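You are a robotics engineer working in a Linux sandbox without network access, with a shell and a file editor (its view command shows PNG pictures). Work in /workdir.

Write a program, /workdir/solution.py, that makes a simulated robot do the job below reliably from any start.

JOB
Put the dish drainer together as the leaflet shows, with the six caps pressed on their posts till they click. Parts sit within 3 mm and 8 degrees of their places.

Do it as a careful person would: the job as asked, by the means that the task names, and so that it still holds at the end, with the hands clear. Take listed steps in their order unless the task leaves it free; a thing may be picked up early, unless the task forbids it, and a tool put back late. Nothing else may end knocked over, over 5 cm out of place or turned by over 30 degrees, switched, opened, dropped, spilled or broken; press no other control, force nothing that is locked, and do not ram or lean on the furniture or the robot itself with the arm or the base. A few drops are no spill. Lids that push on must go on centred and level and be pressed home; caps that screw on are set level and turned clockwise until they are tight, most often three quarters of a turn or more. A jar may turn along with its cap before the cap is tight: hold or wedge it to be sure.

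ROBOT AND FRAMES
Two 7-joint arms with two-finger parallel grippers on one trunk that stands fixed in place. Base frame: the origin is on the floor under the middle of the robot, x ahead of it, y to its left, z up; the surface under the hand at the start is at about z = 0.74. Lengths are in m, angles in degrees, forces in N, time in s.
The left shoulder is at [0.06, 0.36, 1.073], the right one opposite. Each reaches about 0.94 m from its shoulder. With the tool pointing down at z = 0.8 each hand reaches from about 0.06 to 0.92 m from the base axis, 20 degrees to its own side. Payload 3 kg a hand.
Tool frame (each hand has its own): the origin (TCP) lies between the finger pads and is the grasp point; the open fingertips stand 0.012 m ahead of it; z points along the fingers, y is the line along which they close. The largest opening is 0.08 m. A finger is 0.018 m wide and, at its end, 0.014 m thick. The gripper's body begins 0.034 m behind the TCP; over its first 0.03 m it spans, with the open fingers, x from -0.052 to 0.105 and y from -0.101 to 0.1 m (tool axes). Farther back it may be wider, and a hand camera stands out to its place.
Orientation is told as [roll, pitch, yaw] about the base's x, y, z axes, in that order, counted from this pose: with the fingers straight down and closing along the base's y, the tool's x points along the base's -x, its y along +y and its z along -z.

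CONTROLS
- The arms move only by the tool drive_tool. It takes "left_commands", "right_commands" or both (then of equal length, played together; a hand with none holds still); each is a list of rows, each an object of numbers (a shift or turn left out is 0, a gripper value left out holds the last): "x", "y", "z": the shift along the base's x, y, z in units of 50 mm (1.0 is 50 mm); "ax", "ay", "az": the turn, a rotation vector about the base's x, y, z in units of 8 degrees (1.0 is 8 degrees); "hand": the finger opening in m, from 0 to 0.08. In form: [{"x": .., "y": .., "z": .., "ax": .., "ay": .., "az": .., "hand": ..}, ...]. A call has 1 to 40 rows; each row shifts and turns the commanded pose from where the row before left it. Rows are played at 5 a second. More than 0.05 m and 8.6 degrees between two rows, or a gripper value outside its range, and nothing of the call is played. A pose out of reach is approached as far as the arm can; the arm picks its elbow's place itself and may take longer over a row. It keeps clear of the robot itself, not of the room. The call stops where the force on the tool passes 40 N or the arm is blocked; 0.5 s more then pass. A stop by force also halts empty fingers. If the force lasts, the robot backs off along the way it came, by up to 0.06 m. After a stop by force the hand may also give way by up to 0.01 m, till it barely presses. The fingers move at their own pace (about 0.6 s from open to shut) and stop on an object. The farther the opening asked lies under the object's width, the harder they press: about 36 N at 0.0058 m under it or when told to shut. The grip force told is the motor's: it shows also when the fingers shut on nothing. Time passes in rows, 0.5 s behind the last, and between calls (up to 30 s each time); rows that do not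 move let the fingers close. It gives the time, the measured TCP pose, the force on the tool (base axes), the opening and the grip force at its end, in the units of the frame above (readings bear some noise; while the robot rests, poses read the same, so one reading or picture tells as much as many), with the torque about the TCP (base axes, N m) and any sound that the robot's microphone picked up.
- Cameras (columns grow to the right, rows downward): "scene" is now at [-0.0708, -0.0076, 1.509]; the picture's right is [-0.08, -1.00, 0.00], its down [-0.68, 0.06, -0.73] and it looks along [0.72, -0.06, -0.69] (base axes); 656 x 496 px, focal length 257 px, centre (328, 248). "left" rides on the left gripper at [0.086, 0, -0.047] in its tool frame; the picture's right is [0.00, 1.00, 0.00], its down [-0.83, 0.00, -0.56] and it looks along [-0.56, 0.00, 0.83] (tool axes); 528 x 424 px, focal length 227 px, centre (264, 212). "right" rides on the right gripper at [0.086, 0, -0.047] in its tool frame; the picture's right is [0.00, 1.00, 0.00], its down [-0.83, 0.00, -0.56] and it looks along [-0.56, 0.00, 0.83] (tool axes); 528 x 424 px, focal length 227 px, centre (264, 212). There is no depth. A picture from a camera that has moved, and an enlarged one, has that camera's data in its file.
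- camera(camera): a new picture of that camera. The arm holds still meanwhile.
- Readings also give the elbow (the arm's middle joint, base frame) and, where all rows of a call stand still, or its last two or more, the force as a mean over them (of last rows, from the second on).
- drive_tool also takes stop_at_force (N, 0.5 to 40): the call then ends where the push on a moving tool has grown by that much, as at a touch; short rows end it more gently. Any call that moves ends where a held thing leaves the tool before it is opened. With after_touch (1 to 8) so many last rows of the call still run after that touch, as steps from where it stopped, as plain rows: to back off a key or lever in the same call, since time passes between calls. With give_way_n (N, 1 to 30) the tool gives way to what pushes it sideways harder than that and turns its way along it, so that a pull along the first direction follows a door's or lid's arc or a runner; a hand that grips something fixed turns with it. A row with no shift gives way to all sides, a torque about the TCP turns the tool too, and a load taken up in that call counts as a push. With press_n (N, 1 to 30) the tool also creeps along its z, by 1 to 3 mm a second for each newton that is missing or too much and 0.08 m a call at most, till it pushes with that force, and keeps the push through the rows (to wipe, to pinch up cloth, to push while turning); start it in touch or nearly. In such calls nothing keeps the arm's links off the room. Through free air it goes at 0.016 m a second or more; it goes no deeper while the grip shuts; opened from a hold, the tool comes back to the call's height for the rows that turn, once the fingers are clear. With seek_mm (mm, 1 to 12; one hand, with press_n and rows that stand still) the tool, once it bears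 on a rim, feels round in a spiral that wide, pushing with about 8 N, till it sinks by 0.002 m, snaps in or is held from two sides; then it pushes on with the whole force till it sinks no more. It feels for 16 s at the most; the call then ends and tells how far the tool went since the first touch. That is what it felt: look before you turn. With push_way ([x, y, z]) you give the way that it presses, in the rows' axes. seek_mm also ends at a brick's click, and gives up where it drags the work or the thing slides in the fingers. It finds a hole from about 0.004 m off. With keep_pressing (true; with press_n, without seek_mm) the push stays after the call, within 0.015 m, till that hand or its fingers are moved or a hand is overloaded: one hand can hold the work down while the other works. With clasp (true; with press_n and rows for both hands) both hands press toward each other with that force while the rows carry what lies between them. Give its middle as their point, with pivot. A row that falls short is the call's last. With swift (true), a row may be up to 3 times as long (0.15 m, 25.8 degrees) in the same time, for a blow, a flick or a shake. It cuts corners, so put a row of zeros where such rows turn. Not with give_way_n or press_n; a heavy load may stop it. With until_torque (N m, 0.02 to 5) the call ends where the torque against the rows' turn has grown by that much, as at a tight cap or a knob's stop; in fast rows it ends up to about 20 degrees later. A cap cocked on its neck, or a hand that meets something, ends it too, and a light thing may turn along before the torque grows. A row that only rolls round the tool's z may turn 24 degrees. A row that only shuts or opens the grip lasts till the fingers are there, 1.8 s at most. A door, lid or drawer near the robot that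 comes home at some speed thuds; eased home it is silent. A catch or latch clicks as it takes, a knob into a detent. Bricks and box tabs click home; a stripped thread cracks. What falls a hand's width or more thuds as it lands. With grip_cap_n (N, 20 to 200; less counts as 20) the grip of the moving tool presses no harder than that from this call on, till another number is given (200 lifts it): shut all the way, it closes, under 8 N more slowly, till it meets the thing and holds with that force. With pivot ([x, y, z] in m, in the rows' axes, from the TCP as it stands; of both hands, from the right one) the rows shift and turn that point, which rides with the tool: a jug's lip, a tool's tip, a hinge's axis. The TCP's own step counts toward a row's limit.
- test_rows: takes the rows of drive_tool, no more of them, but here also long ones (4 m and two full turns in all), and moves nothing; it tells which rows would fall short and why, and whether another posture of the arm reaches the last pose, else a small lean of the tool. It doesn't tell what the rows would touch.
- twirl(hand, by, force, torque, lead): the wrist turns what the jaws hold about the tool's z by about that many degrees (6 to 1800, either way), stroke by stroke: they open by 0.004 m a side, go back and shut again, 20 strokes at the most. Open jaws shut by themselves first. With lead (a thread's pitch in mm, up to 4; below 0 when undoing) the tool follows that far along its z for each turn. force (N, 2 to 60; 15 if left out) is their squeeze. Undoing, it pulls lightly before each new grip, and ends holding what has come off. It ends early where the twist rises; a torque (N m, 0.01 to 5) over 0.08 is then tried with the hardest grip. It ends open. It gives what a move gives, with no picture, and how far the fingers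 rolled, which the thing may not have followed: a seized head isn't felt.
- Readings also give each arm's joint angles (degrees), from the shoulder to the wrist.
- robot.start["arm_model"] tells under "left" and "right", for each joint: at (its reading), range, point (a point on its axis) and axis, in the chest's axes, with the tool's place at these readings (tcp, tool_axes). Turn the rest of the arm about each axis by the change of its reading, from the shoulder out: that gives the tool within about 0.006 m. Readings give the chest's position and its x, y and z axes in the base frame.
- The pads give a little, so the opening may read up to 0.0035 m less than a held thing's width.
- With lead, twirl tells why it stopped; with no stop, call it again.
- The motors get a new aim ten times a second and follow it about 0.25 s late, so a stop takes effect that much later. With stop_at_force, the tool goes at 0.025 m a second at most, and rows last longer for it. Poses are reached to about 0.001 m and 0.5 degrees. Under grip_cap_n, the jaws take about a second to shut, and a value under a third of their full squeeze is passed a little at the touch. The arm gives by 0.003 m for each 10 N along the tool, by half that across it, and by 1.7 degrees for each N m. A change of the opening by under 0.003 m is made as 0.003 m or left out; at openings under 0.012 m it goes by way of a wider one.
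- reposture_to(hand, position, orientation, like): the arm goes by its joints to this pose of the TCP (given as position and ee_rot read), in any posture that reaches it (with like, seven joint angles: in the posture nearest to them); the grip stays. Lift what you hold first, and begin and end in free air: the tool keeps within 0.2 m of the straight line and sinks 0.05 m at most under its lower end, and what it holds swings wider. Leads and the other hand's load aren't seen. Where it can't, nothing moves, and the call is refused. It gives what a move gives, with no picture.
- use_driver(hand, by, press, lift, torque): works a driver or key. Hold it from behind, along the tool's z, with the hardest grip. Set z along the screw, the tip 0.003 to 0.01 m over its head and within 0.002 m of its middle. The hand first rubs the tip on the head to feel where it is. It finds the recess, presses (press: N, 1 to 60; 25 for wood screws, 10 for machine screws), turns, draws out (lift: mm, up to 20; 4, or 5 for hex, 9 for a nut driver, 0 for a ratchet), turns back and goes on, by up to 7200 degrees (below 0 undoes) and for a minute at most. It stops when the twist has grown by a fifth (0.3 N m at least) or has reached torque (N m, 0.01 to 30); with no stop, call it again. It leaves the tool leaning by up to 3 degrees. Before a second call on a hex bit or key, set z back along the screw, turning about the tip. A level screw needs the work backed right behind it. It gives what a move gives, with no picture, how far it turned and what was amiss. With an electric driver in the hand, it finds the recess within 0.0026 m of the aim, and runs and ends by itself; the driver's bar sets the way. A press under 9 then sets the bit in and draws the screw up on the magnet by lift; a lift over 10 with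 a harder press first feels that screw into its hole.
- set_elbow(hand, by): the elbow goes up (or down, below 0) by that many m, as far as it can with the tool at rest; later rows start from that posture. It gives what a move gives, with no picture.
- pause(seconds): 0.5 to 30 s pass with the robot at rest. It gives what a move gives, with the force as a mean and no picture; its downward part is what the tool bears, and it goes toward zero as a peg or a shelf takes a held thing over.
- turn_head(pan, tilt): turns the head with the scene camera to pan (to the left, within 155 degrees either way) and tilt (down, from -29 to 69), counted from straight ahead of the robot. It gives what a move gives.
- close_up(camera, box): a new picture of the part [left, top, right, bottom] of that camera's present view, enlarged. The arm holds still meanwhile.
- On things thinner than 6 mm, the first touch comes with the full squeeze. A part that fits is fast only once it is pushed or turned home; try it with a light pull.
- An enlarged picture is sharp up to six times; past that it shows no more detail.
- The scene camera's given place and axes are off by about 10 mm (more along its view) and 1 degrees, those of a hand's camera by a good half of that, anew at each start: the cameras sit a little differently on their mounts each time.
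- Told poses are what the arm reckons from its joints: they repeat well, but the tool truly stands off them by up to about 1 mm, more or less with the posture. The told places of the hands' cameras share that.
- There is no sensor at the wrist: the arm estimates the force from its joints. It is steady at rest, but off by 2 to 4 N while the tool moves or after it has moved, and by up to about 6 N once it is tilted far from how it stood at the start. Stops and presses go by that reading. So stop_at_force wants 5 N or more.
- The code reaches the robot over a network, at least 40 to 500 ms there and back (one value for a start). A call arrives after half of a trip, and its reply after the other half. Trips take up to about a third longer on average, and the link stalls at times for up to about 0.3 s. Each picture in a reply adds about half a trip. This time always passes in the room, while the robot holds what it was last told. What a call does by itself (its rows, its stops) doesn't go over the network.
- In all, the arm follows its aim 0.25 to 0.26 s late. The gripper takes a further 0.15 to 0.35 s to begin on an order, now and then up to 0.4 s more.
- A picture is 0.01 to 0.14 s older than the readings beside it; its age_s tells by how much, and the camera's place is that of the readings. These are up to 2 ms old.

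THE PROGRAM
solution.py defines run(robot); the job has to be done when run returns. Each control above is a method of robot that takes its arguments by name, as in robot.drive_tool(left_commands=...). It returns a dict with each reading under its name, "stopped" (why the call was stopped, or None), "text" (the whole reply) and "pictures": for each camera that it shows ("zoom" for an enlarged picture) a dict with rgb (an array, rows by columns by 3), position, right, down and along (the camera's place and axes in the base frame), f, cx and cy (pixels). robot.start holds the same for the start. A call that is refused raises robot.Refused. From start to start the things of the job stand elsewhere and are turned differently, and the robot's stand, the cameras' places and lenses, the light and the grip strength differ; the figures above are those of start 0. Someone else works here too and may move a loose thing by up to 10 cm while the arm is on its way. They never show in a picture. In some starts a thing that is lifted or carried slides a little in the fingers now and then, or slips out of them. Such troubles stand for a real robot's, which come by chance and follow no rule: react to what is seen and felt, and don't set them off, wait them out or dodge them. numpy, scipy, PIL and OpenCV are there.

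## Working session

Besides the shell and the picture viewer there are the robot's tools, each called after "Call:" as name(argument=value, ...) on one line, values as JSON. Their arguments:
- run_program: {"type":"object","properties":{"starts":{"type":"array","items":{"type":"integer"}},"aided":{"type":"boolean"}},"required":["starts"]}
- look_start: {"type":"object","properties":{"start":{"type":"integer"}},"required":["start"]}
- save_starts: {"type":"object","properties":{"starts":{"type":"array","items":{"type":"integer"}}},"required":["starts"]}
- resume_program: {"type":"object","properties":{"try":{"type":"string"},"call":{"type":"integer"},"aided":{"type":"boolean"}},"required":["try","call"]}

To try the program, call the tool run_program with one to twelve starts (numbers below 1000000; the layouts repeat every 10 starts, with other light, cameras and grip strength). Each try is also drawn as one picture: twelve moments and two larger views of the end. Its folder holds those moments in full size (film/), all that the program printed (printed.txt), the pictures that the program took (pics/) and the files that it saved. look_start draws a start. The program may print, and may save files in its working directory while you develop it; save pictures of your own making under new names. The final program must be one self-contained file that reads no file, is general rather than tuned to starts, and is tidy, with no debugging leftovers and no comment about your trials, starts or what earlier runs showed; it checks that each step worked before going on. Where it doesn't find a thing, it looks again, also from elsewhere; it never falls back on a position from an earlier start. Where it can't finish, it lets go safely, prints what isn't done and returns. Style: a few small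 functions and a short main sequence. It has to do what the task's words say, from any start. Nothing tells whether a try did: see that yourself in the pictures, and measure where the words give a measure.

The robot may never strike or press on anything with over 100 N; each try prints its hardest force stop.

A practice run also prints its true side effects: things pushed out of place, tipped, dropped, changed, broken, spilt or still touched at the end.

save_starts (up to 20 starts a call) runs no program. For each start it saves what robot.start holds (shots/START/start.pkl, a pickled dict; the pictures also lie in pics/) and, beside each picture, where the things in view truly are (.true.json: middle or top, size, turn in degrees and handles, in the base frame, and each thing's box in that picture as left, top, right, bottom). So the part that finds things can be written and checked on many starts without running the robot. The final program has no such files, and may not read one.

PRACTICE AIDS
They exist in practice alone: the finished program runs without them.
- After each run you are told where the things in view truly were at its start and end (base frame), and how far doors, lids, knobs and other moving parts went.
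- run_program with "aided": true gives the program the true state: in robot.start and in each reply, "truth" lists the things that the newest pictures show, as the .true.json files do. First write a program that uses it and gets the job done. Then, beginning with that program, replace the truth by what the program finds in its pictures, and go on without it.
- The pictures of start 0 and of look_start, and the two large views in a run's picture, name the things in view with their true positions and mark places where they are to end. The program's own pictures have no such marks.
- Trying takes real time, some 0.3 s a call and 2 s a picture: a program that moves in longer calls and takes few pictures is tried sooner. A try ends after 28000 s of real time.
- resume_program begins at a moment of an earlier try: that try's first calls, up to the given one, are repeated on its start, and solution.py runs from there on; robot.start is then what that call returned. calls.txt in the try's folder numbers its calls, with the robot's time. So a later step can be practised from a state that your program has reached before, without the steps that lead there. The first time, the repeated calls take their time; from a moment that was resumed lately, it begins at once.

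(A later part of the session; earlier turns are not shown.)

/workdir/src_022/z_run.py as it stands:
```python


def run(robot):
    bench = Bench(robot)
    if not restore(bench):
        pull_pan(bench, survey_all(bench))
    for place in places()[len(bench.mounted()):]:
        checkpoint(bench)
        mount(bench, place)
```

```bash
cd /workdir && cat src/c_arm.py src/d_find.py
```

```text
# ---------------------------------------------------------------- the arms

MOUNT = frame(0.0857, 0, -0.0476, pitch=-34.26) @ frame(yaw=90)
PALM = np.array([((-0.022, -0.102, -0.060), (0.022, 0.102, -0.034)),
                 ((-0.032, -0.102, -0.100), (0.032, 0.102, -0.060)),
                 ((-0.052, -0.018, -0.085), (-0.020, 0.018, -0.038)),
                 ((0.020, -0.020, -0.110), (0.100, 0.020, -0.060)),
                 ((0.066, -0.021, -0.075), (0.105, 0.021, -0.034)),
                 ((-0.050, -0.050, -0.260), (0.050, 0.050, -0.100))])
FINGER = np.array([((-0.009, 0.000, -0.007), (0.009, 0.0155, 0.012)),
                   ((-0.011, 0.006, -0.017), (0.011, 0.022, -0.007)),
                   ((-0.012, 0.010, -0.036), (0.012, 0.029, -0.017))])
PALM_CORNERS = np.array([corner for box in PALM for corner in product(*box.T)])


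class Trouble(Exception):
    """A step did not go as planned; `part` may no longer be where it was seen."""

    def __init__(self, text, part=None):
        super().__init__(text)
        self.part = part


def finger_boxes(opening):
    boxes = FINGER + (0, opening / 2, 0)
    return np.vstack([boxes, np.sort(boxes * (1, -1, 1), axis=1)])


def fingertips(tool, opening):
    """The height of the fingers' lowest corner."""
    boxes = finger_boxes(opening)
    return tool[2, 3] + np.minimum(*(boxes.transpose(1, 0, 2) * tool[2, :3])).sum(1).min()


def step_between(start, end):
    """The shift and the rotation vector, in degrees, from one pose to another."""
    return end[:3, 3] - start[:3, 3], Rotation.from_matrix(end[:3, :3] @ start[:3, :3].T).as_rotvec(degrees=True)


def between(start, end, share):
    shift, turn = step_between(start, end)
    pose = frame(*start[:3, 3] + share * shift)
    pose[:3, :3] = Rotation.from_rotvec(share * turn, degrees=True).as_matrix() @ start[:3, :3]
    return pose


def distance(a, b):
    return norm(a[:3, 3] - b[:3, 3])


class Arm:
    """One arm: its readings, its commanded pose (`aim`), its camera and what it holds."""

    def __init__(self, robot, name, side):
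        self.robot, self.name, self.side = robot, name, side
        self.shoulder = np.array([0.06, 0.36 * side, 1.073])
        self.home = hand(0.40, 0.42 * side, 1.02)
        self.mount, self.bias, self.wall = MOUNT, np.zeros(3), -1.0
        self.load = self.grip = self.hold = None
        self.refused, self.jams, self.snapped = [], 0, False
        self.note(robot.start)
        self.aim, self.opening = self.pose, 0.08

    def note(self, reply):
        roll, pitch, yaw = reply[f"{self.name}_ee_rot"]
        self.pose = hand(*reply[f"{self.name}_position"] + self.bias, yaw, pitch, roll)
        self.width, self.text = reply[f"{self.name}_width"], reply["text"]
        self.snapped |= "snap" in reply["text"] or "click" in reply["text"]

    def rows(self, poses, pace, turning):
        rows = []
        for last, pose in zip([self.aim, *poses], poses):
            shift, turn = step_between(last, pose)
            count = int(max(norm(shift) / pace, norm(turn) / turning)) + 1
            values = np.r_[shift / 0.05, turn / 8] / count
            rows += [dict(zip(("x", "y", "z", "ax", "ay", "az"), values.tolist()), hand=self.opening)] * count
        return rows

    def drive(self, *poses, pace=0.04, **options):
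        """Moves through these poses, `pace` m a row. True if it got to the last."""
        rows = self.rows([*poses, poses[-1]], pace, 7.5)
        for first in range(0, len(rows), 40):
            reply = self.robot.drive_tool(**{f"{self.name}_commands": rows[first:first + 40]}, **options)
            self.note(reply)
            if reply["stopped"]:
                self.aim = self.pose
                return False
        arrived = distance(self.pose, poses[-1]) < 0.015
        self.aim = poses[-1] if arrived else self.pose
        return arrived

    def could_drive(self, poses):
        reply = self.robot.test_rows(**{f"{self.name}_commands": self.rows(poses, 1.0, 90)})
        if "every row is in reach" not in reply["text"]: log('  TEST', tdesc(poses[-1]), reply["text"][:400])
        return "every row is in reach" in reply["text"]

    def fingers(self, opening):
        self.opening = opening
        self.drive(self.aim, self.aim)

    def holding(self):
        return max(0.0012, self.grip.width - 0.0035) < self.width < self.grip.width + 0.0012

    def look(self, points=None):
        """A picture, enlarged around the points if any are given. It also tells where the tool is."""
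        if points is None:
            picture = self.robot.camera(camera=self.name)["pictures"][self.name]
        else:
            whole = self.robot.start["pictures"][self.name]
            size = np.array(whole["rgb"].shape[1::-1])
            local = apply(inv(self.pose @ self.mount), points[:, :3])
            pixels = np.clip(size / 2 + whole["f"] * local[:, :2] / np.maximum(local[:, 2:], 0.01), 0, size)
            half = size / 2 * np.clip(((np.ptp(pixels, axis=0) + 70) / size).max(), 0.3, 1)
            centre = np.clip((pixels.min(0) + pixels.max(0)) / 2, half, size - half)
            box = np.r_[centre - half, centre + half].round().astype(int).tolist()
            picture = self.robot.close_up(camera=self.name, box=box)["pictures"]["zoom"]
        view = View(picture, self)
        self.bias = self.bias + view.tool[:3, 3] - self.pose[:3, 3]
        self.pose = view.tool
        self.aim = between(self.aim, self.pose, 0.4 if distance(self.aim, self.pose) < 0.002 else 1.0)
        return view

    def wrist(self, pose):
        """Where the wrist's middle is, with the arm stretched toward this tool pose."""
        flange = apply(pose, (0, 0, -0.207))
        back = self.shoulder - flange
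        return flange + 0.088 * unit(back - pose[:3, 2] * (back @ pose[:3, 2]))

    def spare_reach(self, pose):
        return 0.7194 - norm(self.wrist(pose) - self.shoulder)

    def wound(self, pose):
        """The angle of the last joint at this tool pose; it can go from -209 to 119."""
        x, y, _ = self.wrist(pose) - self.shoulder
        return (self.side * (heading(pose) - np.degrees(np.arctan2(y, x))) + 225) % 360 - 225

    def reaches(self, pose, spare=0.006):
        rightmost = min(apply(pose, PALM_CORNERS)[:, 1].min(), self.wrist(pose)[1] - 0.08)
        return (self.spare_reach(pose) > spare and -188 < self.wound(pose) < 98 and rightmost > self.wall
                and not any(distance(pose, other) < 0.03 and norm(pose - other) < 0.4 for other in self.refused))

    def room(self, pose, opening, obstacles):
        """The least gap between the hand at this pose and the table or the spheres given."""
        local = apply(inv(pose), obstacles[:, :3])
        near = norm(local - (0, 0, -0.06), axis=1) < 0.17
        boxes, points = np.vstack([PALM, finger_boxes(opening)]), local[near, None]
        outside = np.maximum(np.maximum(boxes[:, 0] - points, points - boxes[:, 1]), 0)
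        return min((norm(outside, axis=2) - obstacles[near, 3:]).min(initial=0.03),
                   (norm(obstacles[:, :3] - self.wrist(pose), axis=1) - obstacles[:, 3]).min(initial=1) - 0.07,
                   apply(pose, PALM_CORNERS)[:, 2].min() - TABLE - 0.006)


# ---------------------------------------------------------------- finding parts

ANYHOW = (5, 5, 5, 5, 5, 5)


@dataclass(eq=False)
class Part:
    kind: Kind
    pose: np.ndarray
    place: np.ndarray = None    # its pose in the pan's frame, once it is put in
    held: bool = False
    stray: bool = False         # it has left its first place and may lie in any way
    checked: bool = False       # it has just been looked at from all sides
    missing: bool = False       # it has to be looked for
    snapped: bool = False
    rested: int = 0             # how often it has been set down for a new grip

    @property
    def shape(self):
        return self.kind.shape if self.stray else above(self.kind.shape, self.kind.hidden)

    @property
    def freedom(self):
        return ANYHOW if self.stray else self.kind.freedom

    @property
    def middle(self):
        return apply(self.pose, (0, 0, self.kind.height / 2))

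    @property
    def body(self):
        return body_at(self.kind, self.pose)

    def spans(self, point):
        """Whether a point lies over this tray."""
        return (abs(apply(inv(self.pose), point)[:2]) < self.kind.body[:, :2].max(0)).all()


def body_at(kind, pose):
    return np.c_[apply(pose, kind.body[:, :3]), kind.body[:, 3]]


def gap(body, other):
    """The least gap between two sets of spheres."""
    apart, nearest = cKDTree(other[:, :3]).query(body[:, :3], k=[1, 2, 3, 4][:len(other)])
    return (apart - other[nearest, 3] - body[:, 3:]).min()


def outline_of(part):
    return part.kind.outline or part.shape


def snap(views, shape, pose, freedom):
    """Like `fit`, for a pose that may be so far off that wrong edges lie nearer."""
    poses = [pose @ frame(yaw=yaw) for yaw in ((0, -0.7, 0.7) if freedom[5] else (0,))]
    other = search(views, shape, poses, grid(0.004, 0.001), 0.001)[0][1]
    near, far = (fit(views, shape, start, freedom, reach=0.002) for start in (pose, other))
    return far if far[1] > near[1] + 0.04 else near


def settle(views, part, pose):
    """A rough pose made exact, and how well the pictures bear it out, from 0 to 1."""
    pose = fit(views, outline_of(part), pose, part.freedom, reach=1.2 * part.kind.margin)[0]
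    return snap(views, part.shape, pose, part.freedom)


def near_guess(views, part, half=0.012):
    """Like `settle`, for a part that may be some millimetres and degrees off its pose."""
    poses = [part.pose @ frame(yaw=yaw) for yaw in ((0, -3, 3) if part.kind.period else (0,))]
    return settle(views, part, search(views, outline_of(part), poses, grid(half, 0.0015), part.kind.margin)[0][1])


def likeness(views, part, pose, edges):
    """How sure it is, by edges and colour together, that the part is at this pose."""
    colour = scores(views, outline_of(part), pose, np.zeros((1, 3)), part.kind.margin)[0, 0]
    return np.sqrt(edges * max(colour, 0) / 0.8)


def guesses(views, part, spots, attitude):
    """Rough poses with their scores: the best in each small tile that has the right colour."""
    kind = part.kind
    core = apply(attitude, thinned(kind.body[kind.body[:, 2] > kind.hidden, :3], 12) * (0.97, 0.97, 1))
    match, seen = np.sum([view.colour_at(spots[:, None] + core, kind.colour) for view in views], axis=(0, 3))
    spots = spots[match > 0.5 * np.maximum(seen, 0.5 * len(core))]
    tiles, found = np.round(spots / (8 * kind.margin)), []
    for tile in np.unique(tiles, axis=0):
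        inside = spots[(tiles == tile).all(1)]
        found += search(views, outline_of(part), [frame(*inside[0]) @ attitude], inside - inside[0], kind.margin)
    return found


def all_yaws(kind):
    return range(0, kind.period or 1, 4 if kind.body[:, :2].max() > 0.1 else 8)


def find(views, kind, centre, half, yaws, count=1, others=()):
    """Up to `count` upright parts of a kind within `half` of a point, apart from the others given."""
    model, spots = Part(kind, None), grid(half, 1.2 * kind.margin) + (*centre[:2], 0)
    rough = [guess for yaw in yaws for guess in guesses(views, model, spots, frame(z=kind.foot, yaw=yaw))]
    tried, fitted = [], []
    for score, pose in sorted(rough, key=lambda guess: -guess[0]):
        if score > 0.2 and len(tried) < 3 * count + 3 and all(distance(pose, other) > 5 * kind.margin for other in tried):
            tried.append(pose)
            pose, edges = settle(views, model, pose)
            fitted.append((pose, likeness(views, model, pose, edges)))
    found = []
    for pose, sure in sorted(fitted, key=lambda entry: -entry[1]):
        if sure > 0.35 and all(gap(body_at(kind, pose), other.body) > -0.002 for other in [*found, *others]):
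            found.append(Part(kind, pose))
    return found[:count]


def clouds(views, colour, centre, half):
    """The largest clumps of points over the table that have this colour from all sides."""
    flat = grid(half, 0.003) + (*centre[:2], 0)
    points = np.array([flat + (0, 0, z) for z in TABLE + np.arange(0.003, 0.15, 0.003)])
    match, seen = np.array([view.colour_at(points, colour) for view in views]).transpose(1, 0, 2, 3)
    count = seen.sum(0)
    filled = (count > 1) & ((np.log(np.maximum(match, 0.1)) * seen).sum(0) > -0.3 * count * (count - 1.5))
    filled = filled.reshape(len(points), round(len(flat) ** 0.5), -1)
    labels = ndimage.label(ndimage.binary_dilation(filled, iterations=3))[0][filled]
    points = points[filled.reshape(count.shape)]
    return [points[labels == label] for label in np.argsort(-np.bincount(labels))[:4] if (labels == label).sum() > 10]


def aligned(model, cloud, turn):
    """The pose that lays model points onto a cloud of points, from a first turn."""
    pose, trees, ours, theirs = np.eye(4), (cKDTree(model), cKDTree(cloud)), model, cloud
    for _ in range(12):
        pose[:3, :3], pose[:3, 3] = turn, theirs.mean(0) - turn @ ours.mean(0)
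        ours = np.vstack([model, model[trees[0].query(apply(inv(pose), cloud))[1]]])
        theirs = np.vstack([cloud[trees[1].query(apply(pose, model))[1]], cloud])
        left, _, right = np.linalg.svd((theirs - theirs.mean(0)).T @ (ours - ours.mean(0)) + 1e-6 * turn)
        turn = left @ np.diag([1, 1, np.linalg.det(left @ right)]) @ right
    return pose


def tumbled(views, part, half):
    """Rough poses for a part that may lie in any way within `half` of its last."""
    kind, rough, distinct = part.kind, [], []
    shifts = 0.003 * np.array(list(product((-1, 0, 1), repeat=3)))
    for cloud in clouds(views, kind.colour, part.middle, half):
        poses = [aligned(thinned(kind.body[:, :3], 60), thinned(cloud, 200), turn)
                 for turn in Rotation.random(80, random_state=0).as_matrix()]
        rough += search(views, kind.shape, poses, shifts, 0.002)
    for _, pose in sorted(rough, key=lambda guess: -guess[0]):
        if all(distance(pose, other) > 0.006 or angle(pose[:3, 2], other[:3, 2]) > 20 for other in distinct):
            distinct.append(pose)
    return distinct[:10]


def rolled(kind, pose):
    """A long part turned about its length, so that it lies on its foot or on a side."""
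    length = pose[:3, 1]
    level = frame(*apply(pose, (0, 0, kind.height / 2)), heading(pose), 0, 90 - angle(length, UP))
    return [level @ frame(pitch=pitch) @ frame(z=-kind.height / 2) for pitch in (0, 90, -90)]


def find_stray(views, part, half):
    """The likeliest pose of a part that may lie in any way within `half` of its last, and how sure it is."""
    kind, found = part.kind, []
    poses = [part.pose, *tumbled(views, part, half)]
    if kind in RAILS:
        poses = [other for pose in poses[:4] for other in rolled(kind, pose)]
    poses += [other.pose for other in find(views, kind, part.middle, half, all_yaws(kind), 2)]
    for pose in poses:
        pose, edges = fit(views, kind.shape, fit(views, kind.shape, pose, (5, 5, 5, 15, 15, 15), reach=0.006)[0], ANYHOW)
        favour = 1.0 if tilt(pose) > 25 else 1.25 if kind in RAILS else 1.05
        found.append((pose, favour * likeness(views, part, pose, edges)))
    return max(found, key=lambda entry: entry[1])


def adjust(arm, parts, sightings):
    """Moves the camera's mount and the parts until all edges seen agree."""
    damping = np.concatenate([prior((5, 5, 5, 1, 1, 1))] + [prior(part.freedom) for part in parts])
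    for reach in np.geomspace(0.02, 0.0006, 8):
        matrix, pull = np.diag(damping), np.zeros(len(damping))
        for view, number, local, planes, sure in sightings:
            points = apply(parts[number].pose, local)
            miss, pixel = misses(view, points, planes)
            lever = np.zeros((len(points), len(parts) + 1, 6))
            lever[:, 0] = -leverage(view, points, planes, view.camera)
            lever[:, number + 1] = leverage(view, points, planes, parts[number].pose)
            lever = lever.reshape(len(points), -1)
            weighted = lever.T * weights(miss, pixel, sure, reach)
            matrix, pull = matrix + weighted @ lever, pull + weighted @ miss
        steps = -np.linalg.solve(matrix, pull).reshape(-1, 6)
        arm.mount = arm.mount @ twist(steps[0])
        for part, step in zip(parts, steps[1:]):
            part.pose = part.pose @ twist(step)


def calibrate(arm, views, parts):
    """Finds how the camera sits on the hand from views of the same parts from several sides."""
    for half in (0.015, 0.003):
        sightings = []
        for view, (number, part) in product(views, enumerate(parts)):
            pose, sure = near_guess([view], part, half)
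            if sure > 0.5:
                points, planes, each = view.trace(view.edges_of(part.shape, pose), 0.0008)
                sightings.append((view, number, apply(inv(pose), points), planes, each))
        adjust(arm, parts, sightings)
    if np.mean([support(views, part.shape, part.pose) for part in parts]) < 0.4:
        raise Trouble(f"the {arm.name} camera's pictures do not agree")
```

```bash
cd /workdir && cat src/e_plan.py src/f_survey.py
```

```text
# ---------------------------------------------------------------- planning moves

class Bench:
    """The two arms and everything that has been found on the table."""

    def __init__(self, robot):
        self.left, self.right = Arm(robot, "left", 1), Arm(robot, "right", -1)
        self.arms, self.parts = (self.left, self.right), []
        self.fixed = np.zeros((1, 4))       # spheres for the parts' stands and the leaflet
        self.front = None                   # x of the table's front edge

    def all(self, *kinds):
        return [part for part in self.parts if part.kind in kinds]

    def loose(self, *kinds):
        return [part for part in self.all(*kinds) if part.place is None]

    def mounted(self):
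        return [part for part in self.parts if part.place is not None]

    def others(self, part):
        return [other for other in self.parts if other is not part and other.kind not in (MAT, PAN)]

    def obstacles(self, without=None):
        return np.vstack([self.fixed] + [part.body for part in self.parts if part is not without])

    @property
    def busy(self):
        """The arm that holds something, if any does."""
        return next((arm for arm in self.arms if arm.load), None)

    @property
    def pan(self):
        return self.all(PAN)[0]

    def set_pan(self, pose):
        shift = pose @ inv(self.pan.pose)
        for part in [self.pan, *self.mounted()]:
            part.pose = shift @ part.pose

    def floor(self, point):
        """The height of the pan's floor, the mat or the table under a point."""
        trays = [PAN_FLOOR if tray.kind is PAN else 0.004 for tray in self.all(PAN, MAT) if tray.spans(point)]
        return TABLE + 0.001 + max(trays, default=0.0)


@dataclass(eq=False)
class Goal:
    """Where a part may be let go: in its place, or, at a cost, on a free spot."""
    pose: np.ndarray
    drop: float
    cost: float = 0.0
    floor: float = TABLE


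@dataclass(eq=False)
class Way:
    """How a hand takes a part or lets it go."""
    cost: float
    arm: Arm
    tool: np.ndarray
    turn: np.ndarray        # a turn about its own z that leaves the part looking the same
    drop: float = 0.0       # it is let go so far above its goal
    goal: Goal = None


@dataclass(eq=False)
class Move:
    cost: float
    part: Part
    grip: Grip
    take: Way
    put: Way


@cache
def turns(period):
    return [frame(yaw=yaw) for yaw in range(0, 360, period or 15)]


def effort(arm, tool):
    """How awkward a tool pose is for the arm: 0 at best, endless if it is out of reach."""
    lean, spare = angle(tool[:3, 2], -UP), 0.003 if arm.load else 0.006
    if lean > 70 or not (arm.reaches(tool, spare) and arm.reaches(raised(tool, 0.07), spare)):
        return np.inf
    return 100 * max(0.035 - arm.spare_reach(tool), 0) + lean / 12 + abs(arm.wound(tool) + 10) / 100


def backed(tool, grip):
    """Where the hand goes before it rises from a part that it has let go."""
    return tool @ frame(z=-0.03 * grip.fallen)


def crowding(arm, tool, openings, obstacles, start=None):
    """How tight it is to move the jaws at a tool pose and to pass over it: 0 at best, endless if blocked."""
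    start, room = tool if start is None else start, 0.008
    rising = (raised(start, height) for height in (0.0, 0.012, 0.025, 0.045, 0.07))
    for pose, opening in [*product([tool], openings), *product(rising, openings[:1])]:
        room = min(room, arm.room(pose, opening, obstacles))
        if room < -0.001:
            return np.inf
    return 1000 * (0.008 - room) + 8000 * max(0.0015 - room, 0)


def cheapest(ways, tightness, limit):
    """The way that costs least with its effort and tightness added, if that is less than `limit`."""
    best = None
    for way in ways:
        way.cost += effort(way.arm, way.tool) if way.cost < limit else 0
    for way in sorted(ways, key=lambda way: way.cost):
        if way.cost < limit:
            way.cost += tightness(way.tool)
            if way.cost < limit:
                limit, best = way.cost, way
    return best


def way_to_take(arm, part, grip, obstacles, limit=np.inf):
    ways = [Way(0.0, arm, part.pose @ turn @ grip.start, turn) for turn in turns(360 if grip.fallen else part.kind.period)]
    return cheapest(ways, lambda tool: crowding(arm, tool, grip.shutting, obstacles), limit)


def way_to_put(arm, kind, grip, grasp, goals, obstacles, limit=np.inf):
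    """The best way to let a part go at one of the goals, with the tool at `grasp` on the part."""
    best = None
    for goal in (goal for goal in goals if goal.cost < limit):
        level = [turn for turn in turns(kind.period) if abs(goal.pose[2] @ turn @ grasp[:, 1]) < 0.8
                 and goal.pose[2] @ turn @ grasp[:, 2] < -0.3]
        ways = [Way(goal.cost + 100 * drop, arm, raised(goal.pose @ turn @ grasp, drop), turn, drop, goal)
                for turn, drop in product(level, np.linspace(0, goal.drop, 4 if goal.drop else 1))]
        best = cheapest([way for way in ways if fingertips(way.tool, grip.loose) > goal.floor],
                        lambda tool: crowding(arm, tool, [grip.loose], obstacles, backed(tool, grip)), limit) or best
        limit = best.cost if best else limit
    return best


def closings(handle, pose):
    """The nearly level directions along which the jaws can close on a handle."""
    axis = pose[:3, :3] @ handle.axis
    if not handle.rod:
        return [axis, -axis] if abs(axis[2]) < 0.5 else []
    if abs(axis[2]) < 0.97:
        return unit(np.cross([axis, -axis], UP))
    return unit(np.cross(axis, circle(8)))


def grips_for(bench, part):
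    """The usual grips for a part that stands; for one that lies, grips from above on its handles."""
    if tilt(part.pose) < (12 if part.kind is CAP else 30):
        return sorted(part.kind.grips, key=lambda grip: grip.cost)
    grips = []
    for rank, handle in enumerate(part.kind.handles):
        centre, opening = apply(part.pose, handle.centre), handle.width + 0.014
        for closing, pitch in product(closings(handle, part.pose), (-24, -12, 0, 15, 30, 36, 42)):
            level, down = frame(*centre), unit(closing * closing[2] - UP)
            level[:3, :3] = np.column_stack([np.cross(closing, down), closing, down])
            tool = level @ frame(pitch=pitch)
            lift = max(bench.floor(centre) + 0.0003 - fingertips(tool, opening), 0)
            if lift < 0.0135 and crowding(bench.left, raised(tool, lift), [opening], part.body) < np.inf:
                grips.append(Grip(inv(part.pose) @ raised(tool, lift), handle.width, opening, rank / 2 + 300 * lift, fallen=True))
    return sorted(grips, key=lambda grip: grip.cost)


def free_spots(bench, part):
    """A few roomy spots on the table between the mats' outer edges, the ones near the pan first."""
    pan, spots = bench.pan, []
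    right, left = sorted(mat.middle[1] for mat in bench.all(MAT))
    flat = np.array(list(product(bench.front + np.arange(0.07, 0.36, 0.015), np.arange(right - 0.09, left + 0.09, 0.015), [TABLE])))
    room = cKDTree(bench.obstacles(part)[:, :2]).query(flat[:, :2])[0]
    merit = np.minimum(room, 0.09) - 0.1 * norm(flat - pan.middle, axis=1) - 0.3 * np.maximum(flat[:, 0] - bench.front - 0.2, 0)
    merit -= part.rested * (norm(flat - part.middle, axis=1) < 0.07)
    for spot in flat[np.argsort(-merit)]:
        if len(spots) < 6 and not pan.spans(spot) and all(norm(spot - other) > 0.09 for other in spots):
            spots.append(spot)
    return spots


def rests_for(bench, part):
    """Goals at which a part may be set down for a new grip, best with its top toward the nearer arm."""
    kind, obstacles, goals = part.kind, bench.obstacles(part), []
    for (rank, (pitch, roll)), (far, spot) in product(enumerate(kind.rests), enumerate(free_spots(bench, part))):
        arm, attitude, floor = bench.arms[int(spot[1] < 0)], frame(pitch=pitch, roll=roll), bench.floor(spot)
        toward = bearing(arm.shoulder - spot) - bearing(attitude[:3, 2])
        for yaw, cost in ((toward + 45 * arm.side, 12), (toward + 180, 24)) if pitch or roll else ((0, 12),):
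            body = body_at(kind, frame(yaw=yaw) @ attitude)
            pose = frame(*spot[:2] - body[:, :2].mean(0), floor + 0.002 - (body[:, 2] - body[:, 3]).min(), yaw) @ attitude
            if gap(body_at(kind, pose), obstacles) > 0.008:
                drop = 0.06 if kind in RAILS and rank else 0.009
                goals.append(Goal(pose, drop, cost + 15 * rank + far + 60 * (kind.hidden > 0), floor))
    return sorted(goals, key=lambda goal: goal.cost)


def plan(bench, part, goals, obstacles, limit=np.inf):
    """The best move, if one costs less than `limit`, that takes a part to one of the goals."""
    best = None
    for grip, arm in product(grips_for(bench, part), bench.arms):
        if grip.cost < limit and norm(part.middle - arm.shoulder) < 0.98:
            take = way_to_take(arm, part, grip, obstacles, limit - grip.cost)
            put = take and way_to_put(arm, part.kind, grip, grip.pose, goals, obstacles, limit - grip.cost - take.cost)
            if put:
                limit = grip.cost + take.cost + put.cost
                best = Move(limit, part, grip, take, put)
    return best


def easiest(bench, parts, goal):
    """The easiest move that brings one of these parts to a goal or nearer to it, as the robot confirms."""
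    for _ in range(12):
        best = None
        for part in parts:
            may_rest = part.rested < 4 and (part.stray or part.kind.hidden < 0)
            goals = [goal] + (rests_for(bench, part) if may_rest else [])
            best = plan(bench, part, goals, bench.obstacles(part), best.cost if best else np.inf) or best
        if best is None or confirmed(bench, best.take.arm, best.take.tool, best.put.tool):
            return best
    return None


def swing(arm, start, goal):
    """Poses from one to another, turning the way that the last joint allows."""
    turn = arm.side * (arm.wound(goal) - arm.wound(start))
    turn += (heading(goal) - heading(start) - turn + 180) % 360 - 180
    unturned = goal.copy()
    unturned[:3, :3] = (frame(yaw=-turn) @ goal)[:3, :3]
    leaning = norm(step_between(start, unturned)[1])
    poses = []
    for share in np.linspace(0, 1, int(max(distance(start, goal) / 0.02, abs(turn) / 7, leaning / 7)) + 2):
        pose = between(start, unturned, share)
        pose[:3, :3] = (frame(yaw=share * turn) @ pose)[:3, :3]
        poses.append(pose)
    return poses


def free(arm, tool, obstacles):
    if arm.load:
        body = body_at(arm.load.kind, tool @ arm.hold)
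        if gap(body, obstacles) < 0.012 or body[:, 2].min() < TABLE + 0.025:
            return False
    return arm.room(tool, max(arm.opening, arm.width), obstacles) > 0.012


def make_room(bench, arm):
    other = bench.arms[arm is bench.left]
    if distance(other.aim, other.home) > 0.02:
        travel(bench, other, other.home)


def confirmed(bench, arm, *tools):
    """Asks the robot whether the arm gets to these tool poses in turn; one that it doesn't is noted."""
    make_room(bench, arm)
    path = [arm.aim]
    for tool in tools:
        over = raised(tool, 0.06)
        path += [*swing(arm, path[-1], over)[4::4], over, tool, over]
        if not arm.could_drive(path):
            arm.refused.append(tool)
            return False
    return True


def travel(bench, arm, goal):
    """Straight up, across at the lowest height that is clear, and straight down to the goal."""
    if goal is not arm.home:
        make_room(bench, arm)
    obstacles, direct = bench.obstacles(arm.load), swing(arm, arm.aim, goal)
    for height in min(arm.aim[2, 3], goal[2, 3]) + np.arange(0, 0.25, 0.015):
        path = [raised(pose, max(height - pose[2, 3], 0)) for pose in direct]
        if all(free(arm, pose, obstacles) for pose in path):
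            break
    if not arm.drive(*path[:-1:2], path[-1], goal):
        if not arm.load or arm.holding():
            arm.refused.append(goal)
        raise Trouble(f"the {arm.name} arm did not get where it was sent")


def viewpoints(bench, arm, point, reach, angles):
    """Tool poses that the arm can take to look at a point from `reach` away, at these (yaw, pitch)."""
    poses = []
    for yaw, pitch in angles:
        camera = hand(yaw=yaw, pitch=pitch) @ MOUNT
        tool = hand(*point - camera[:3, 3] - reach * camera[:3, 2], yaw, pitch)
        farther = (frame(*-back * camera[:3, 2]) @ tool for back in np.arange(0, 0.2, 0.01))
        poses += [tool for tool in farther if tool[2, 3] > TABLE + 0.15 and arm.reaches(tool, 0.015)
                  and arm.room(tool, 0.08, bench.obstacles()) > 0.02][:1]
    return poses


def tour(bench, arm, point, reach, angles, around=None, count=None):
    """Up to `count` pictures of a point from several sides, enlarged `around` some points if given."""
    views, arm.opening = [], 0.08
    for tool in viewpoints(bench, arm, np.asarray(point), reach, angles)[:count]:
        travel(bench, arm, tool)
        views.append(arm.look(around))
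    if not views:
        raise Trouble(f"the {arm.name} arm finds no place to look from")
    return views


# ---------------------------------------------------------------- the first look round

SLIGHT = np.arange(-9, 10, 3)


def usual_yaws(kind):
    if not kind.period:
        return [0]
    return range(0, 180, 10) if kind is HOLDER else SLIGHT + 90 * (kind is HOOP)


def collect(bench, views, wanted, centre, half, yaws=usual_yaws):
    """Adds what is still missing of the wanted {kind: number}; true if nothing is missing then."""
    for kind, count in wanted.items():
        missing = count - len(bench.all(kind))
        if missing > 0:
            others = bench.all(MAT) if kind is MAT else bench.others(None)
            bench.parts += find(views, kind, centre, half, yaws(kind), missing, others)
    return all(len(bench.all(kind)) >= count for kind, count in wanted.items())


def survey(bench, arm, views, wanted, centre, half):
    """Finds the wanted parts; where these views don't show them all, it looks from elsewhere."""
    if collect(bench, views, wanted, centre, half):
        return
    for x, y, yaw in ((-0.05, 0.1, -30), (-0.05, -0.1, 30), (0.05, 0, 0)):
        views = tour(bench, arm, np.r_[centre[:2], TABLE] + (x, y, 0), 0.33, [(yaw, 0)])
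        if collect(bench, views, wanted, centre, half) or collect(bench, views, wanted, centre, half + 0.1, all_yaws):
            return
    raise Trouble("not found: " + ", ".join(k.name for k, count in wanted.items() if len(bench.all(k)) < count))


def table_edge(bench, arm, views, guess):
    """A point on the edge of the table that is near a guess, whose x points inward."""
    points, way = along([(0, -0.12, 0), (0, 0.12, 0)], 0.008)
    rows = edge_rows(points, way, X, 1, 0, WOOD)
    shifts = np.outer(np.arange(-0.08, 0.08, 0.002), guess[:3, 0])
    for angles in ((0, 25), (20 * arm.side, 0), (-20 * arm.side, 10)):
        views = views or tour(bench, arm, guess[:3, 3], 0.26, [angles])
        score, pose = search(views, lambda eye: rows, [guess @ frame(yaw=yaw) for yaw in SLIGHT], shifts, 0.004)[0]
        if score > 0.25:
            return pose[:3, 3]
        views = []
    raise Trouble("the table's edge is not found")


def survey_side(bench, arm, landmarks, wanted):
    """Calibrates one hand's camera on the landmarks of its side, then finds the other parts there."""
    guess = np.array([0.72, 0.33 * arm.side, TABLE])
    views = tour(bench, arm, guess, 0.36, [(0, 0)])
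    survey(bench, arm, views, landmarks, guess, 0.28)
    parts = sorted(bench.all(*landmarks), key=lambda part: part.pose[0, 3])[:3]
    middle = np.mean([part.middle for part in parts], axis=0)
    if arm is bench.right:
        arm.wall = table_edge(bench, arm, views, frame(middle[0], middle[1] - 0.2, TABLE, 90))[1] - 0.028
    angles = [(-90, 35), (-90, 0), (-45, 0), (0, 20), (0, -15), (45, 0), (80, 20)]
    views = tour(bench, arm, middle, 0.22, [(yaw * arm.side, pitch) for yaw, pitch in angles])
    calibrate(arm, views, parts)
    bench.parts = [part for part in bench.parts if part.kind not in landmarks or part in parts]
    centre = (middle[0] + 0.08, middle[1] + 0.04 * (arm is bench.right), TABLE)
    views = views[3:4] + tour(bench, arm, centre, 0.33, [(-25, 0), (20, 0)])
    survey(bench, arm, views, landmarks | wanted, centre, 0.26)


def keep_out(bench, middle):
    """Spheres for the stands that the parts wait in, and for the leaflet behind the pan."""
    feet = np.vstack([part.body[part.kind.body[:, 2] < part.kind.hidden - 0.001] for part in bench.parts])
    leaflet = [balls(middle + [(0.26, -0.2, z), (0.26, 0.2, z)], 0.04) for z in np.arange(0.03, 0.3, 0.05)]
    return np.vstack([np.c_[feet[:, :3], np.minimum(feet[:, 3] + 0.002, 0.007)], *leaflet])


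def survey_all(bench):
    """Finds every part and the table's front edge."""
    for arm in bench.arms:
        arm.drive(arm.home)
    survey_side(bench, bench.right, {HOOP: 6}, {CAP: 6, MAT: 1})
    survey_side(bench, bench.left, {PLATE_RAIL: 2, CUP_RAIL: 1}, {PEG: 3, HOLDER: 1, DIVIDER: 1, MAT: 2})
    middle = np.mean([mat.middle for mat in bench.all(MAT)], axis=0)
    survey(bench, bench.left, tour(bench, bench.left, middle, 0.26, [(-40, 0), (0, 0)]), {PAN: 1}, middle, 0.15)
    bench.fixed = keep_out(bench, middle)
    bench.front = table_edge(bench, bench.left, [], frame(middle[0] - 0.2, middle[1], TABLE))[0]
```

```bash
cd /workdir && cat src/g_handle.py src/z_run.py
```

```text
# ---------------------------------------------------------------- keeping track

def in_sight(bench, part, shape, others=None):
    """A shape in a part's frame, without what the other parts near it hide."""
    spheres = [body_at(other.kind, inv(part.pose) @ other.pose) + (0, 0, 0, 0.003 * other.held)
               for other in others or bench.others(part) if distance(other.pose, part.pose) < 0.22]
    return unhidden(shape, np.vstack([np.zeros((0, 4)), *spheres]))


def drainer(bench):
    """The edges of the pan and of the rails on it, in the pan's frame."""
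    pan = bench.pan
    rails = [rail for rail in bench.mounted() if rail.kind in RAILS]
    return joined(in_sight(bench, pan, joined(PAN.shape, PAN.outline)),
                  *(moved(in_sight(bench, rail, rail.shape), inv(pan.pose) @ rail.pose) for rail in rails))


def follow_pan(bench, views):
    """Measures the drainer again; it lies loose on the table."""
    pan = bench.pan
    pose, sure = snap(views, drainer(bench), pan.pose, (2, 2, 0.3, 0, 0, 0.5))
    log('  pan', views[0].id, desc(inv(pan.pose) @ pose), round(sure, 2))
    if sure > 0.17:
        bench.set_pan(pose)
    elif not pan.checked:
        raise Trouble("the pan is not where it was", pan)


def follow(bench, part, views):
    """Measures a loose part again, and what stands close to it."""
    pose, sure = near_guess(views, part)
    log('  follow', [v.id for v in views], desc(inv(part.pose) @ pose), round(sure, 2))
    if sure < (0.2 if part.checked else 0.7 if part.kind in RAILS else 0.45):
        raise Trouble(f"the {part.kind.name} is not where it was", part)
    part.pose = pose
    for other in bench.loose(MAT, HOOP, CAP, PEG):
        if other is not part and gap(other.body, part.body) < 0.06:
            pose, sure = fit(views, other.shape, other.pose, np.minimum(other.freedom, (2, 2, 0.3, 0.5, 0.5, 0.5)))
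            other.pose = pose if sure > 0.5 else other.pose


def look_round(bench, part, reach, around=None):
    """Pictures of where a part was from several sides, without the known parts of its colour."""
    nearer = bench.arms[int(part.middle[1] < 0)]
    arm = bench.arms[nearer is bench.left] if nearer.load else nearer
    angles = [(-45, 0), (0, 25), (45, 0), (-90, 10), (90, 10), (0, 0), (-25, -15), (25, -15), (0, -30)]
    views = tour(bench, arm, part.middle, reach, angles, around, 4)
    for view, other in product(views, bench.others(part)):
        if other.kind.colour == part.kind.colour and not other.held:
            view.cover(other.body + (0, 0, 0, 0.002))
    return views


def relocate_pan(bench):
    pan = bench.pan
    yaws = heading(pan.pose) + np.arange(-32, 33, 4)
    found = find(look_round(bench, pan, 0.3), replace(PAN, shape=drainer(bench)), pan.middle, 0.13, yaws)
    log('  relocate pan', [desc(inv(pan.pose) @ f.pose) for f in found])
    if not found:
        raise Trouble("the pan is not to be found")
    bench.set_pan(found[0].pose)


def relocate(bench, part):
    """Looks for a part round where it was last seen, then farther off; one that isn't found is given up."""
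    part.stray, last = True, part.pose
    for half in (0.14, 0.14, 0.3):
        part.pose = last
        views = look_round(bench, part, 0.15 + 0.8 * half)
        part.pose, sure = find_stray(views, part, half)
        log('  relocate', part.kind.name, [v.id for v in views], desc(last), desc(part.pose), round(sure, 2))
        if sure > 0.25:
            views = look_round(bench, part, 0.2, part.body)
            part.pose, sure = find_stray(views, part, 0.02 + part.kind.size / 2)
            log('  closer', [v.id for v in views], desc(part.pose), round(sure, 2))
            if sure > 0.4:
                return
    bench.parts.remove(part)


def find_missing(bench):
    for part in sorted(bench.parts, key=lambda part: part.kind is not PAN):
        if part.missing:
            relocate_pan(bench) if part.kind is PAN else relocate(bench, part)
            part.missing, part.checked = False, True


# ---------------------------------------------------------------- handling one part

@dataclass(eq=False)
class Place:
    kind: Kind
    pose: np.ndarray    # in the pan's frame
    seat: object        # the edges, in the pan's frame, that tell best where it is
    after: tuple = RAILS
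    steps: int = 30     # so many more steps may be spent on it

    def goal(self, bench):
        return Goal(bench.pan.pose @ self.pose, self.kind.drop)


def touch_down(arm, tool, force=10):
    """Moves gently to a tool pose; true if it gets there or nearly so."""
    return arm.drive(tool, stop_at_force=force) or distance(arm.pose, tool) < 0.003


def pick(bench, move):
    arm, grip, part, name = move.take.arm, move.grip, move.part, move.part.kind.name
    part.pose = part.pose @ move.take.turn
    arm.opening = grip.opening
    travel(bench, arm, raised(part.pose @ grip.start, 0.05))
    views = [arm.look()]
    follow(bench, part, views)
    tool = part.pose @ grip.start
    if grip.fallen:
        tool = raised(tool, fingertips(move.take.tool, grip.opening) - fingertips(tool, grip.opening))
    if crowding(arm, tool, grip.shutting, bench.obstacles(part)) > move.take.cost + 10:
        raise Trouble(f"the {name} is too tight to take this way")
    if not (arm.drive(raised(tool, 0.022)) and touch_down(arm, tool)):
        arm.refused.append(tool)
        raise Trouble(f"the fingers met something at the {name}", part)
    views.append(arm.look(part.body))
    part.pose = fit(views, part.shape, part.pose, part.freedom, reach=0.002)[0]
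    offset, sure = inv(arm.pose) @ part.pose @ grip.pose, support(views[1:], part.shape, part.pose)
    log('  grasp', views[-1].id, desc(offset), round(sure, 2))
    if sure < 0.15 and not part.checked:
        raise Trouble(f"the {name} is not between the fingers", part)
    arm.fingers(0.0)
    pitch = Rotation.from_matrix(offset[:3, :3]).as_rotvec()[1]
    arm.load, arm.grip, arm.jams, part.held, part.checked = part, grip, 0, True, False
    arm.hold = twist([offset[0, 3], 0, offset[2, 3], 0, pitch, 0]) @ inv(grip.pose)
    log('  width', arm.width)
    if not arm.holding():
        raise Trouble(f"the fingers missed the {name}")
    if not arm.drive(raised(arm.aim, max(part.kind.hidden, 0) + 0.008), pace=0.006):
        raise Trouble(f"the {name} did not come up")


def measure_hold(arm, views):
    """Measures how the part sits in the fingers; it may have slid or turned between the pads."""
    shape, give = arm.load.kind.shape, 3 if arm.grip.fallen else 1
    tight, sure = fit(views, shape, arm.pose @ arm.hold, (0.3, 1, 0.02, 1, 0.5, 1), arm.pose)
    turned = [arm.pose @ frame(pitch=pitch) @ arm.hold for pitch in range(-15, 16, 3)]
    slid = search(views, shape, turned, grid(0.012, 0.0015) @ arm.pose[:3, [0, 2, 1]].T, 0.0015)[0][1]
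    loose, also = max((fit(views, shape, start, (2, 1, 2, give, 2, give), arm.pose) for start in (tight, slid)),
                      key=lambda entry: entry[1])
    log('  hold', desc(inv(arm.pose) @ tight @ inv(arm.hold)), round(sure, 2), 'loose',
        desc(inv(arm.pose) @ loose @ inv(tight) @ arm.pose), round(also, 2))
    arm.load.pose = loose if also > sure + 0.08 else tight
    arm.hold = inv(arm.pose) @ arm.load.pose


def sight(bench, arm, place):
    """Measures the place and the part in the fingers together; gives the place's pose."""
    part, pan = arm.load, bench.pan
    views = [arm.look()]
    part.pose = arm.pose @ arm.hold
    follow_pan(bench, views)
    goal, low = pan.pose @ place.pose, part.kind.body[part.kind.body[:, 2] < 0.02, :3]
    views.append(arm.look(np.vstack([apply(pose, low) for pose in (goal, part.pose)])))
    measure_hold(arm, views)
    seat, sure = fit(views, in_sight(bench, pan, place.seat, [part]), pan.pose, (0.5, 0.5, 0.02, 0, 0, 0.1), goal, 0.0015)
    log('  seat', [v.id for v in views], desc(inv(goal) @ seat @ place.pose), round(sure, 2))
    return seat @ place.pose


def lower(arm, tool, lead):
    """Lowers the hand to a tool pose as long as the part yields; tells how far short it ends."""
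    for _ in range(3):
        before = arm.pose[2, 3] - tool[2, 3]
        arrived = arm.drive(at_height(arm.aim, tool[2, 3] - 0.001), pace=0.002 if lead < 0.03 else 0.004, stop_at_force=10)
        short = arm.pose[2, 3] - tool[2, 3]
        log('  short', round(short * 1e3, 1), (arm.pose[:2, 3] - tool[:2, 3]) * 1e3, force(arm))
        if arrived or short < 0.002 or short > min(before, lead) - 0.001:
            break
    return short


def insert(bench, arm, place, way):
    """Brings the held part over its place and lowers it in, feeling round for the hole."""
    part, lead, grip = arm.load, place.kind.lead, arm.grip
    travel(bench, arm, raised(way.tool, lead + 0.008 - way.drop))
    for shift in [(0, 0, 0), (0, 0, 0), *0.0013 * circle(6)]:
        if not arm.holding():
            raise Trouble(f"the {part.kind.name} has slipped out")
        tool = sight(bench, arm, place) @ frame(*shift) @ way.turn @ inv(arm.hold)
        log('  correct', desc(inv(raised(tool, lead + 0.008)) @ arm.aim))
        end = raised(tool, way.drop)
        if effort(arm, end) + crowding(arm, end, [grip.loose], bench.obstacles(part), backed(end, grip)) > way.cost + 25:
            raise Trouble(f"the {part.kind.name} has slid in the fingers")
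        arm.drive(raised(tool, lead + 0.004))
        if lower(arm, end, lead - way.drop) < max(0.002, lead - way.drop - 0.004):
            return
        arm.drive(raised(tool, lead + 0.008), pace=0.006)
    arm.jams += 1
    raise Trouble(f"the {part.kind.name} does not go in")


def press(arm, depth):
    """Pushes down step by step until something snaps."""
    for _ in range(round(depth / 0.002)):
        if arm.snapped or not arm.drive(raised(arm.aim, -0.002)):
            break
        log('   press', round(arm.pose[2, 3] * 1e3, 1), force(arm))


def release(arm):
    """Lets the part go and lifts the hand clear of it; where it ends up has still to be seen."""
    part, grip = arm.load, arm.grip
    arm.drive(at_height(arm.aim, arm.pose[2, 3]))
    arm.fingers(grip.loose)
    part.pose, part.held, part.missing, arm.load = arm.pose @ arm.hold, False, True, None
    back = backed(arm.aim, grip)
    arm.drive(back, at_height(back, max(part.body[:, 2].max() + 0.035, back[2, 3] + 0.03)), pace=0.012)


def inspect(bench, arm, part, place):
    """Measures a part that has been let go in its place."""
    views = [arm.look()]
    part.pose = place.goal(bench).pose
    follow_pan(bench, views)
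    views.append(arm.look(part.body))
    goal, shape, lean = place.goal(bench).pose, in_sight(bench, part, above(part.kind.shape, part.kind.hidden)), part.kind not in RAILS
    low = fit(views, shape, goal, (0.5, 0.5, 0.5, lean, lean, 0.5), reach=0.002)
    high = search(views, shape, [goal], np.outer(np.arange(0.002, part.kind.lead + 0.002, 0.001), UP), 0.001)[0][1]
    high = fit(views, shape, high, (0.5, 0.5, 2, 2, 2, 1), reach=0.002)
    part.pose, sure = high if high[1] > low[1] + 0.08 else low
    log('  inspect', [v.id for v in views], desc(inv(goal) @ low[0]), round(low[1], 2), desc(inv(goal) @ high[0]), round(high[1], 2))
    part.missing = sure < 0.35 or not seated(part, goal)


def seated(part, goal):
    offset = inv(goal) @ part.pose
    x, y, z = apply(offset, (0, 0, part.kind.height / 2)) - (0, 0, part.kind.height / 2)
    turned = part.kind.period and abs(offset[1, 1]) < np.cos(np.radians(6))
    return np.hypot(x, y) < 0.003 and -0.004 < z < 0.0025 and tilt(offset) < 8 and not turned


def deliver(bench, arm, place):
    """Puts the held part into its place, or, where that can't be done with this grip, down on a free spot."""
    part, direct = arm.load, place.goal(bench)
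    goals = [direct] * (part.kind is place.kind and arm.jams < 2 and place.steps > 3) + rests_for(bench, part)
    way = way_to_put(arm, part.kind, arm.grip, inv(arm.hold), goals, bench.obstacles(part))
    if way is None:
        raise Trouble(f"the {part.kind.name} can't be put down as it is held")
    log('  way', round(way.cost, 1), way.goal.cost, round(way.drop, 3), tdesc(way.tool))
    if way.goal is not direct:
        travel(bench, arm, raised(way.tool, 0.025))
        touch_down(arm, way.tool, 7)
        part.rested += 1
        return release(arm)
    arm.snapped = False
    insert(bench, arm, place, way)
    if part.kind is CAP:
        press(arm, 0.014)
        part.snapped = arm.snapped
    release(arm)
    inspect(bench, arm, part, place)


def press_home(bench, cap):
    """Presses a cap that sits on its post but has not snapped, with the shut fingertips."""
    touches = [Grip(hand(0, 0, CAP.height + tip_depth(pitch), 0, pitch), 0.0, 0.001) for pitch in (0, -15, 15, -30, 30)]
    ways = [way_to_take(arm, cap, touch, bench.obstacles(cap)) for arm, touch in product(bench.arms, touches)]
    way = min(filter(None, ways), key=lambda way: way.cost, default=None)
    if way:
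        arm = way.arm
        arm.opening, arm.snapped = 0.0, False
        travel(bench, arm, raised(way.tool, 0.02))
        arm.drive(raised(way.tool, -0.002), pace=0.002, stop_at_force=8)
        press(arm, 0.014)
        cap.snapped = arm.snapped
        arm.drive(raised(way.tool, 0.04))


def slide_clear(bench, rail, goal):
    """Slides a rail under the fingertips to where it can be taken; false if there is no such place."""
    arm, obstacles = bench.left, bench.obstacles(rail)
    rail.pose = rail.pose @ frame(yaw=180 * (abs(heading(rail.pose)) > 90))
    touches = [hand(0, y, 0.014 + tip_depth(pitch), 0, pitch) for pitch in (-20, -12, 0) for y in (0, 0.012, 0.025)]
    touch = max(touches, key=lambda touch: arm.room(rail.pose @ touch, 0.06, obstacles))
    for shift in (-0.07, -0.05, -0.03, 0.03, 0.05):
        swept = np.vstack([body_at(rail.kind, rail.pose @ frame(x)) for x in np.linspace(0, shift, 8)[1:]])
        if gap(swept, obstacles) > 0.001 and plan(bench, replace(rail, pose=rail.pose @ frame(shift)), [goal], obstacles):
            break
    else:
        return False
    log('slide', shift, tdesc(touch), arm.room(rail.pose @ touch, 0.06, obstacles))
    arm.opening = 0.06
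    travel(bench, arm, raised(rail.pose @ touch, 0.04))
    follow(bench, rail, [arm.look()])
    arm.drive(raised(rail.pose @ touch, 0.005))
    arm.drive(raised(rail.pose @ touch, -0.002), pace=0.002)
    rail.pose = rail.pose @ frame(shift)
    arm.drive(raised(rail.pose @ touch, -0.002), pace=0.006, press_n=8, push_way=[0, 0, -1])
    arm.drive(raised(arm.aim, 0.06))
    follow(bench, rail, [arm.look()])
    return True


def fetch(bench, place):
    """Takes up a part for this place, first one that lies on the drainer; false if none can be got at."""
    parts, goal = sorted(bench.loose(place.kind), key=lambda part: part.middle[0]), place.goal(bench)
    move = easiest(bench, [part for part in parts if bench.pan.spans(part.middle)], goal) or easiest(bench, parts, goal)
    if place.kind in RAILS and (move is None or move.cost > 20):
        if any(tilt(rail.pose) < 10 and not bench.pan.spans(rail.middle) and slide_clear(bench, rail, goal) for rail in parts):
            return True
    if move:
        log(place.kind.name, move.take.arm.name, 'call', _calls[0], 'cost', round(move.cost, 1), move.put.goal.cost, tdesc(move.take.tool), move.grip.opening, move.grip.slide, 'put', tdesc(move.put.tool))
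        pick(bench, move)
    else: log('NO WAY', place.kind.name)
    return move is not None


def pull_pan(bench):
    """Draws the pan to the table's front, where both arms reach all of it."""
    arm, pan = bench.left, bench.pan
    hook = hand(-0.091, 0.005, 0.011 + tip_depth(-15), 0, -15)
    inside = frame(0.008) @ hook
    arm.opening = 0.05
    travel(bench, arm, raised(pan.pose @ inside, 0.05))
    follow_pan(bench, [arm.look()])
    if not (arm.drive(raised(pan.pose @ inside, 0.015)) and touch_down(arm, pan.pose @ inside)):
        raise Trouble("the fingers met something in the pan", pan)
    pan.pose = frame(bench.front + 0.10, *pan.pose[1:3, 3], heading(pan.pose))
    arm.drive(pan.pose @ hook, pace=0.008)
    arm.drive(arm.aim @ inv(hook) @ inside, raised(arm.aim @ inv(hook) @ inside, 0.06), pace=0.015)
    pose, sure = near_guess(tour(bench, arm, pan.middle, 0.24, [(-30, 10)]), pan)
    log('pulled', desc(inv(pan.pose) @ pose), sure)
    if sure < 0.5:
        raise Trouble("the pan has not come along", pan)
    pan.pose = pose


def recover(bench, trouble):
    """Gets the hands clear after a trouble and notes what may have moved."""
    if trouble.part:
        trouble.part.missing = True
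    for arm in bench.arms:
        if arm.load and not arm.holding():
            part, arm.load = arm.load, None
            part.pose, part.held, part.missing = arm.pose @ arm.hold, False, True
            part.pose = raised(part.pose, bench.floor(part.middle) + 0.015 - part.middle[2])
            arm.fingers(min(arm.width + 0.012, 0.08))
        if arm.aim[2, 3] < TABLE + 0.17:
            arm.drive(at_height(arm.aim, TABLE + 0.17), pace=0.015)


# ---------------------------------------------------------------- the job

def places():
    """All places, in the leaflet's order."""
    rails = [Place(kind, frame(x, RAIL_Y, SHOULDER), PAN.shape, ()) for kind, x in zip((PLATE_RAIL, PLATE_RAIL, CUP_RAIL), RAIL_X)]
    rear, middle, front = (moved(place.kind.shape, place.pose) for place in rails)
    return [*rails,
            *(Place(CAP, frame(x, y, RAIL_TOP), pin(x, y, RAIL_TOP)) for x, y in POSTS),
            *(Place(HOOP, frame(RAIL_X[0] / 2, RAIL_Y + y, RAIL_TOP - 0.012), joined(rear, middle)) for y in HOOP_Y),
            *(Place(PEG, frame(RAIL_X[2], RAIL_Y + y, RAIL_TOP - 0.012), front) for y in PEG_Y),
            Place(HOLDER, frame(*SOCKET, PAN_FLOOR), PAN.shape),
            Place(DIVIDER, frame(*SOCKET, PAN_FLOOR + 0.003), moved(HOLDER.shape, frame(*SOCKET, PAN_FLOOR)), (HOLDER,))]


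def secure(bench, part, place):
    """Finishes a part that has been seen to sit in its place."""
    if part.kind is CAP and not part.snapped:
        press_home(bench, part)
    part.pose, part.place, part.stray = place.goal(bench).pose, place.pose, False
    bench.pan.checked = False
    for arm in bench.arms:
        arm.refused.clear()


def mount(bench, place):
    """Brings a part to this place, getting over troubles on the way; false if that can't be done now."""
    while place.steps > 0:
        try:
            find_missing(bench)
            sitting = [part for part in bench.loose(place.kind) if seated(part, place.goal(bench).pose)]
            if bench.busy:
                deliver(bench, bench.busy, place)
            elif sitting:
                secure(bench, sitting[0], place)
                return True
            elif not bench.mounted() and bench.pan.pose[0, 3] > bench.front + 0.125:
                pull_pan(bench)
            elif place.steps < 6 or not fetch(bench, place):
                break
        except Trouble as trouble:
            log('TROUBLE', trouble, 'call', _calls[0])
            recover(bench, trouble)
        place.steps -= 1
    return False


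def assemble(bench, todo):
    """Fills the places in their order; one that can't be filled now is tried again after the next."""
    while todo:
        checkpoint(bench, todo)
        ready = (place for place in todo if not any(other.kind in place.after for other in todo))
        done = next((place for place in ready if mount(bench, place)), None)
        if done is None:
            return
        todo.remove(done)


def clear_hands(bench):
    """Sets down what is still held and takes both hands away from the drainer."""
    for arm in bench.arms:
        if arm.load:
            arm.drive(at_height(arm.aim, TABLE), stop_at_force=6)
            release(arm)
        try:
            travel(bench, arm, arm.home)
        except Trouble as trouble:
            print(f"Hands not clear: {trouble}.")


def run(robot):
    bench, todo = Bench(robot), places()
    try:
        if not restore(bench, todo):
            survey_all(bench)
        assemble(bench, todo)
    except (Trouble, robot.Refused) as trouble:
        print(f"Stopped: {trouble}.")
    clear_hands(bench)
    undone = [f"{place.kind.name} not put in" for place in todo]
    undone += ["cap has not clicked" for part in bench.mounted() if part.kind is CAP and not part.snapped]
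    print("Not done: " + ", ".join(undone) + "." if undone else "The dish drainer is put together.")
```

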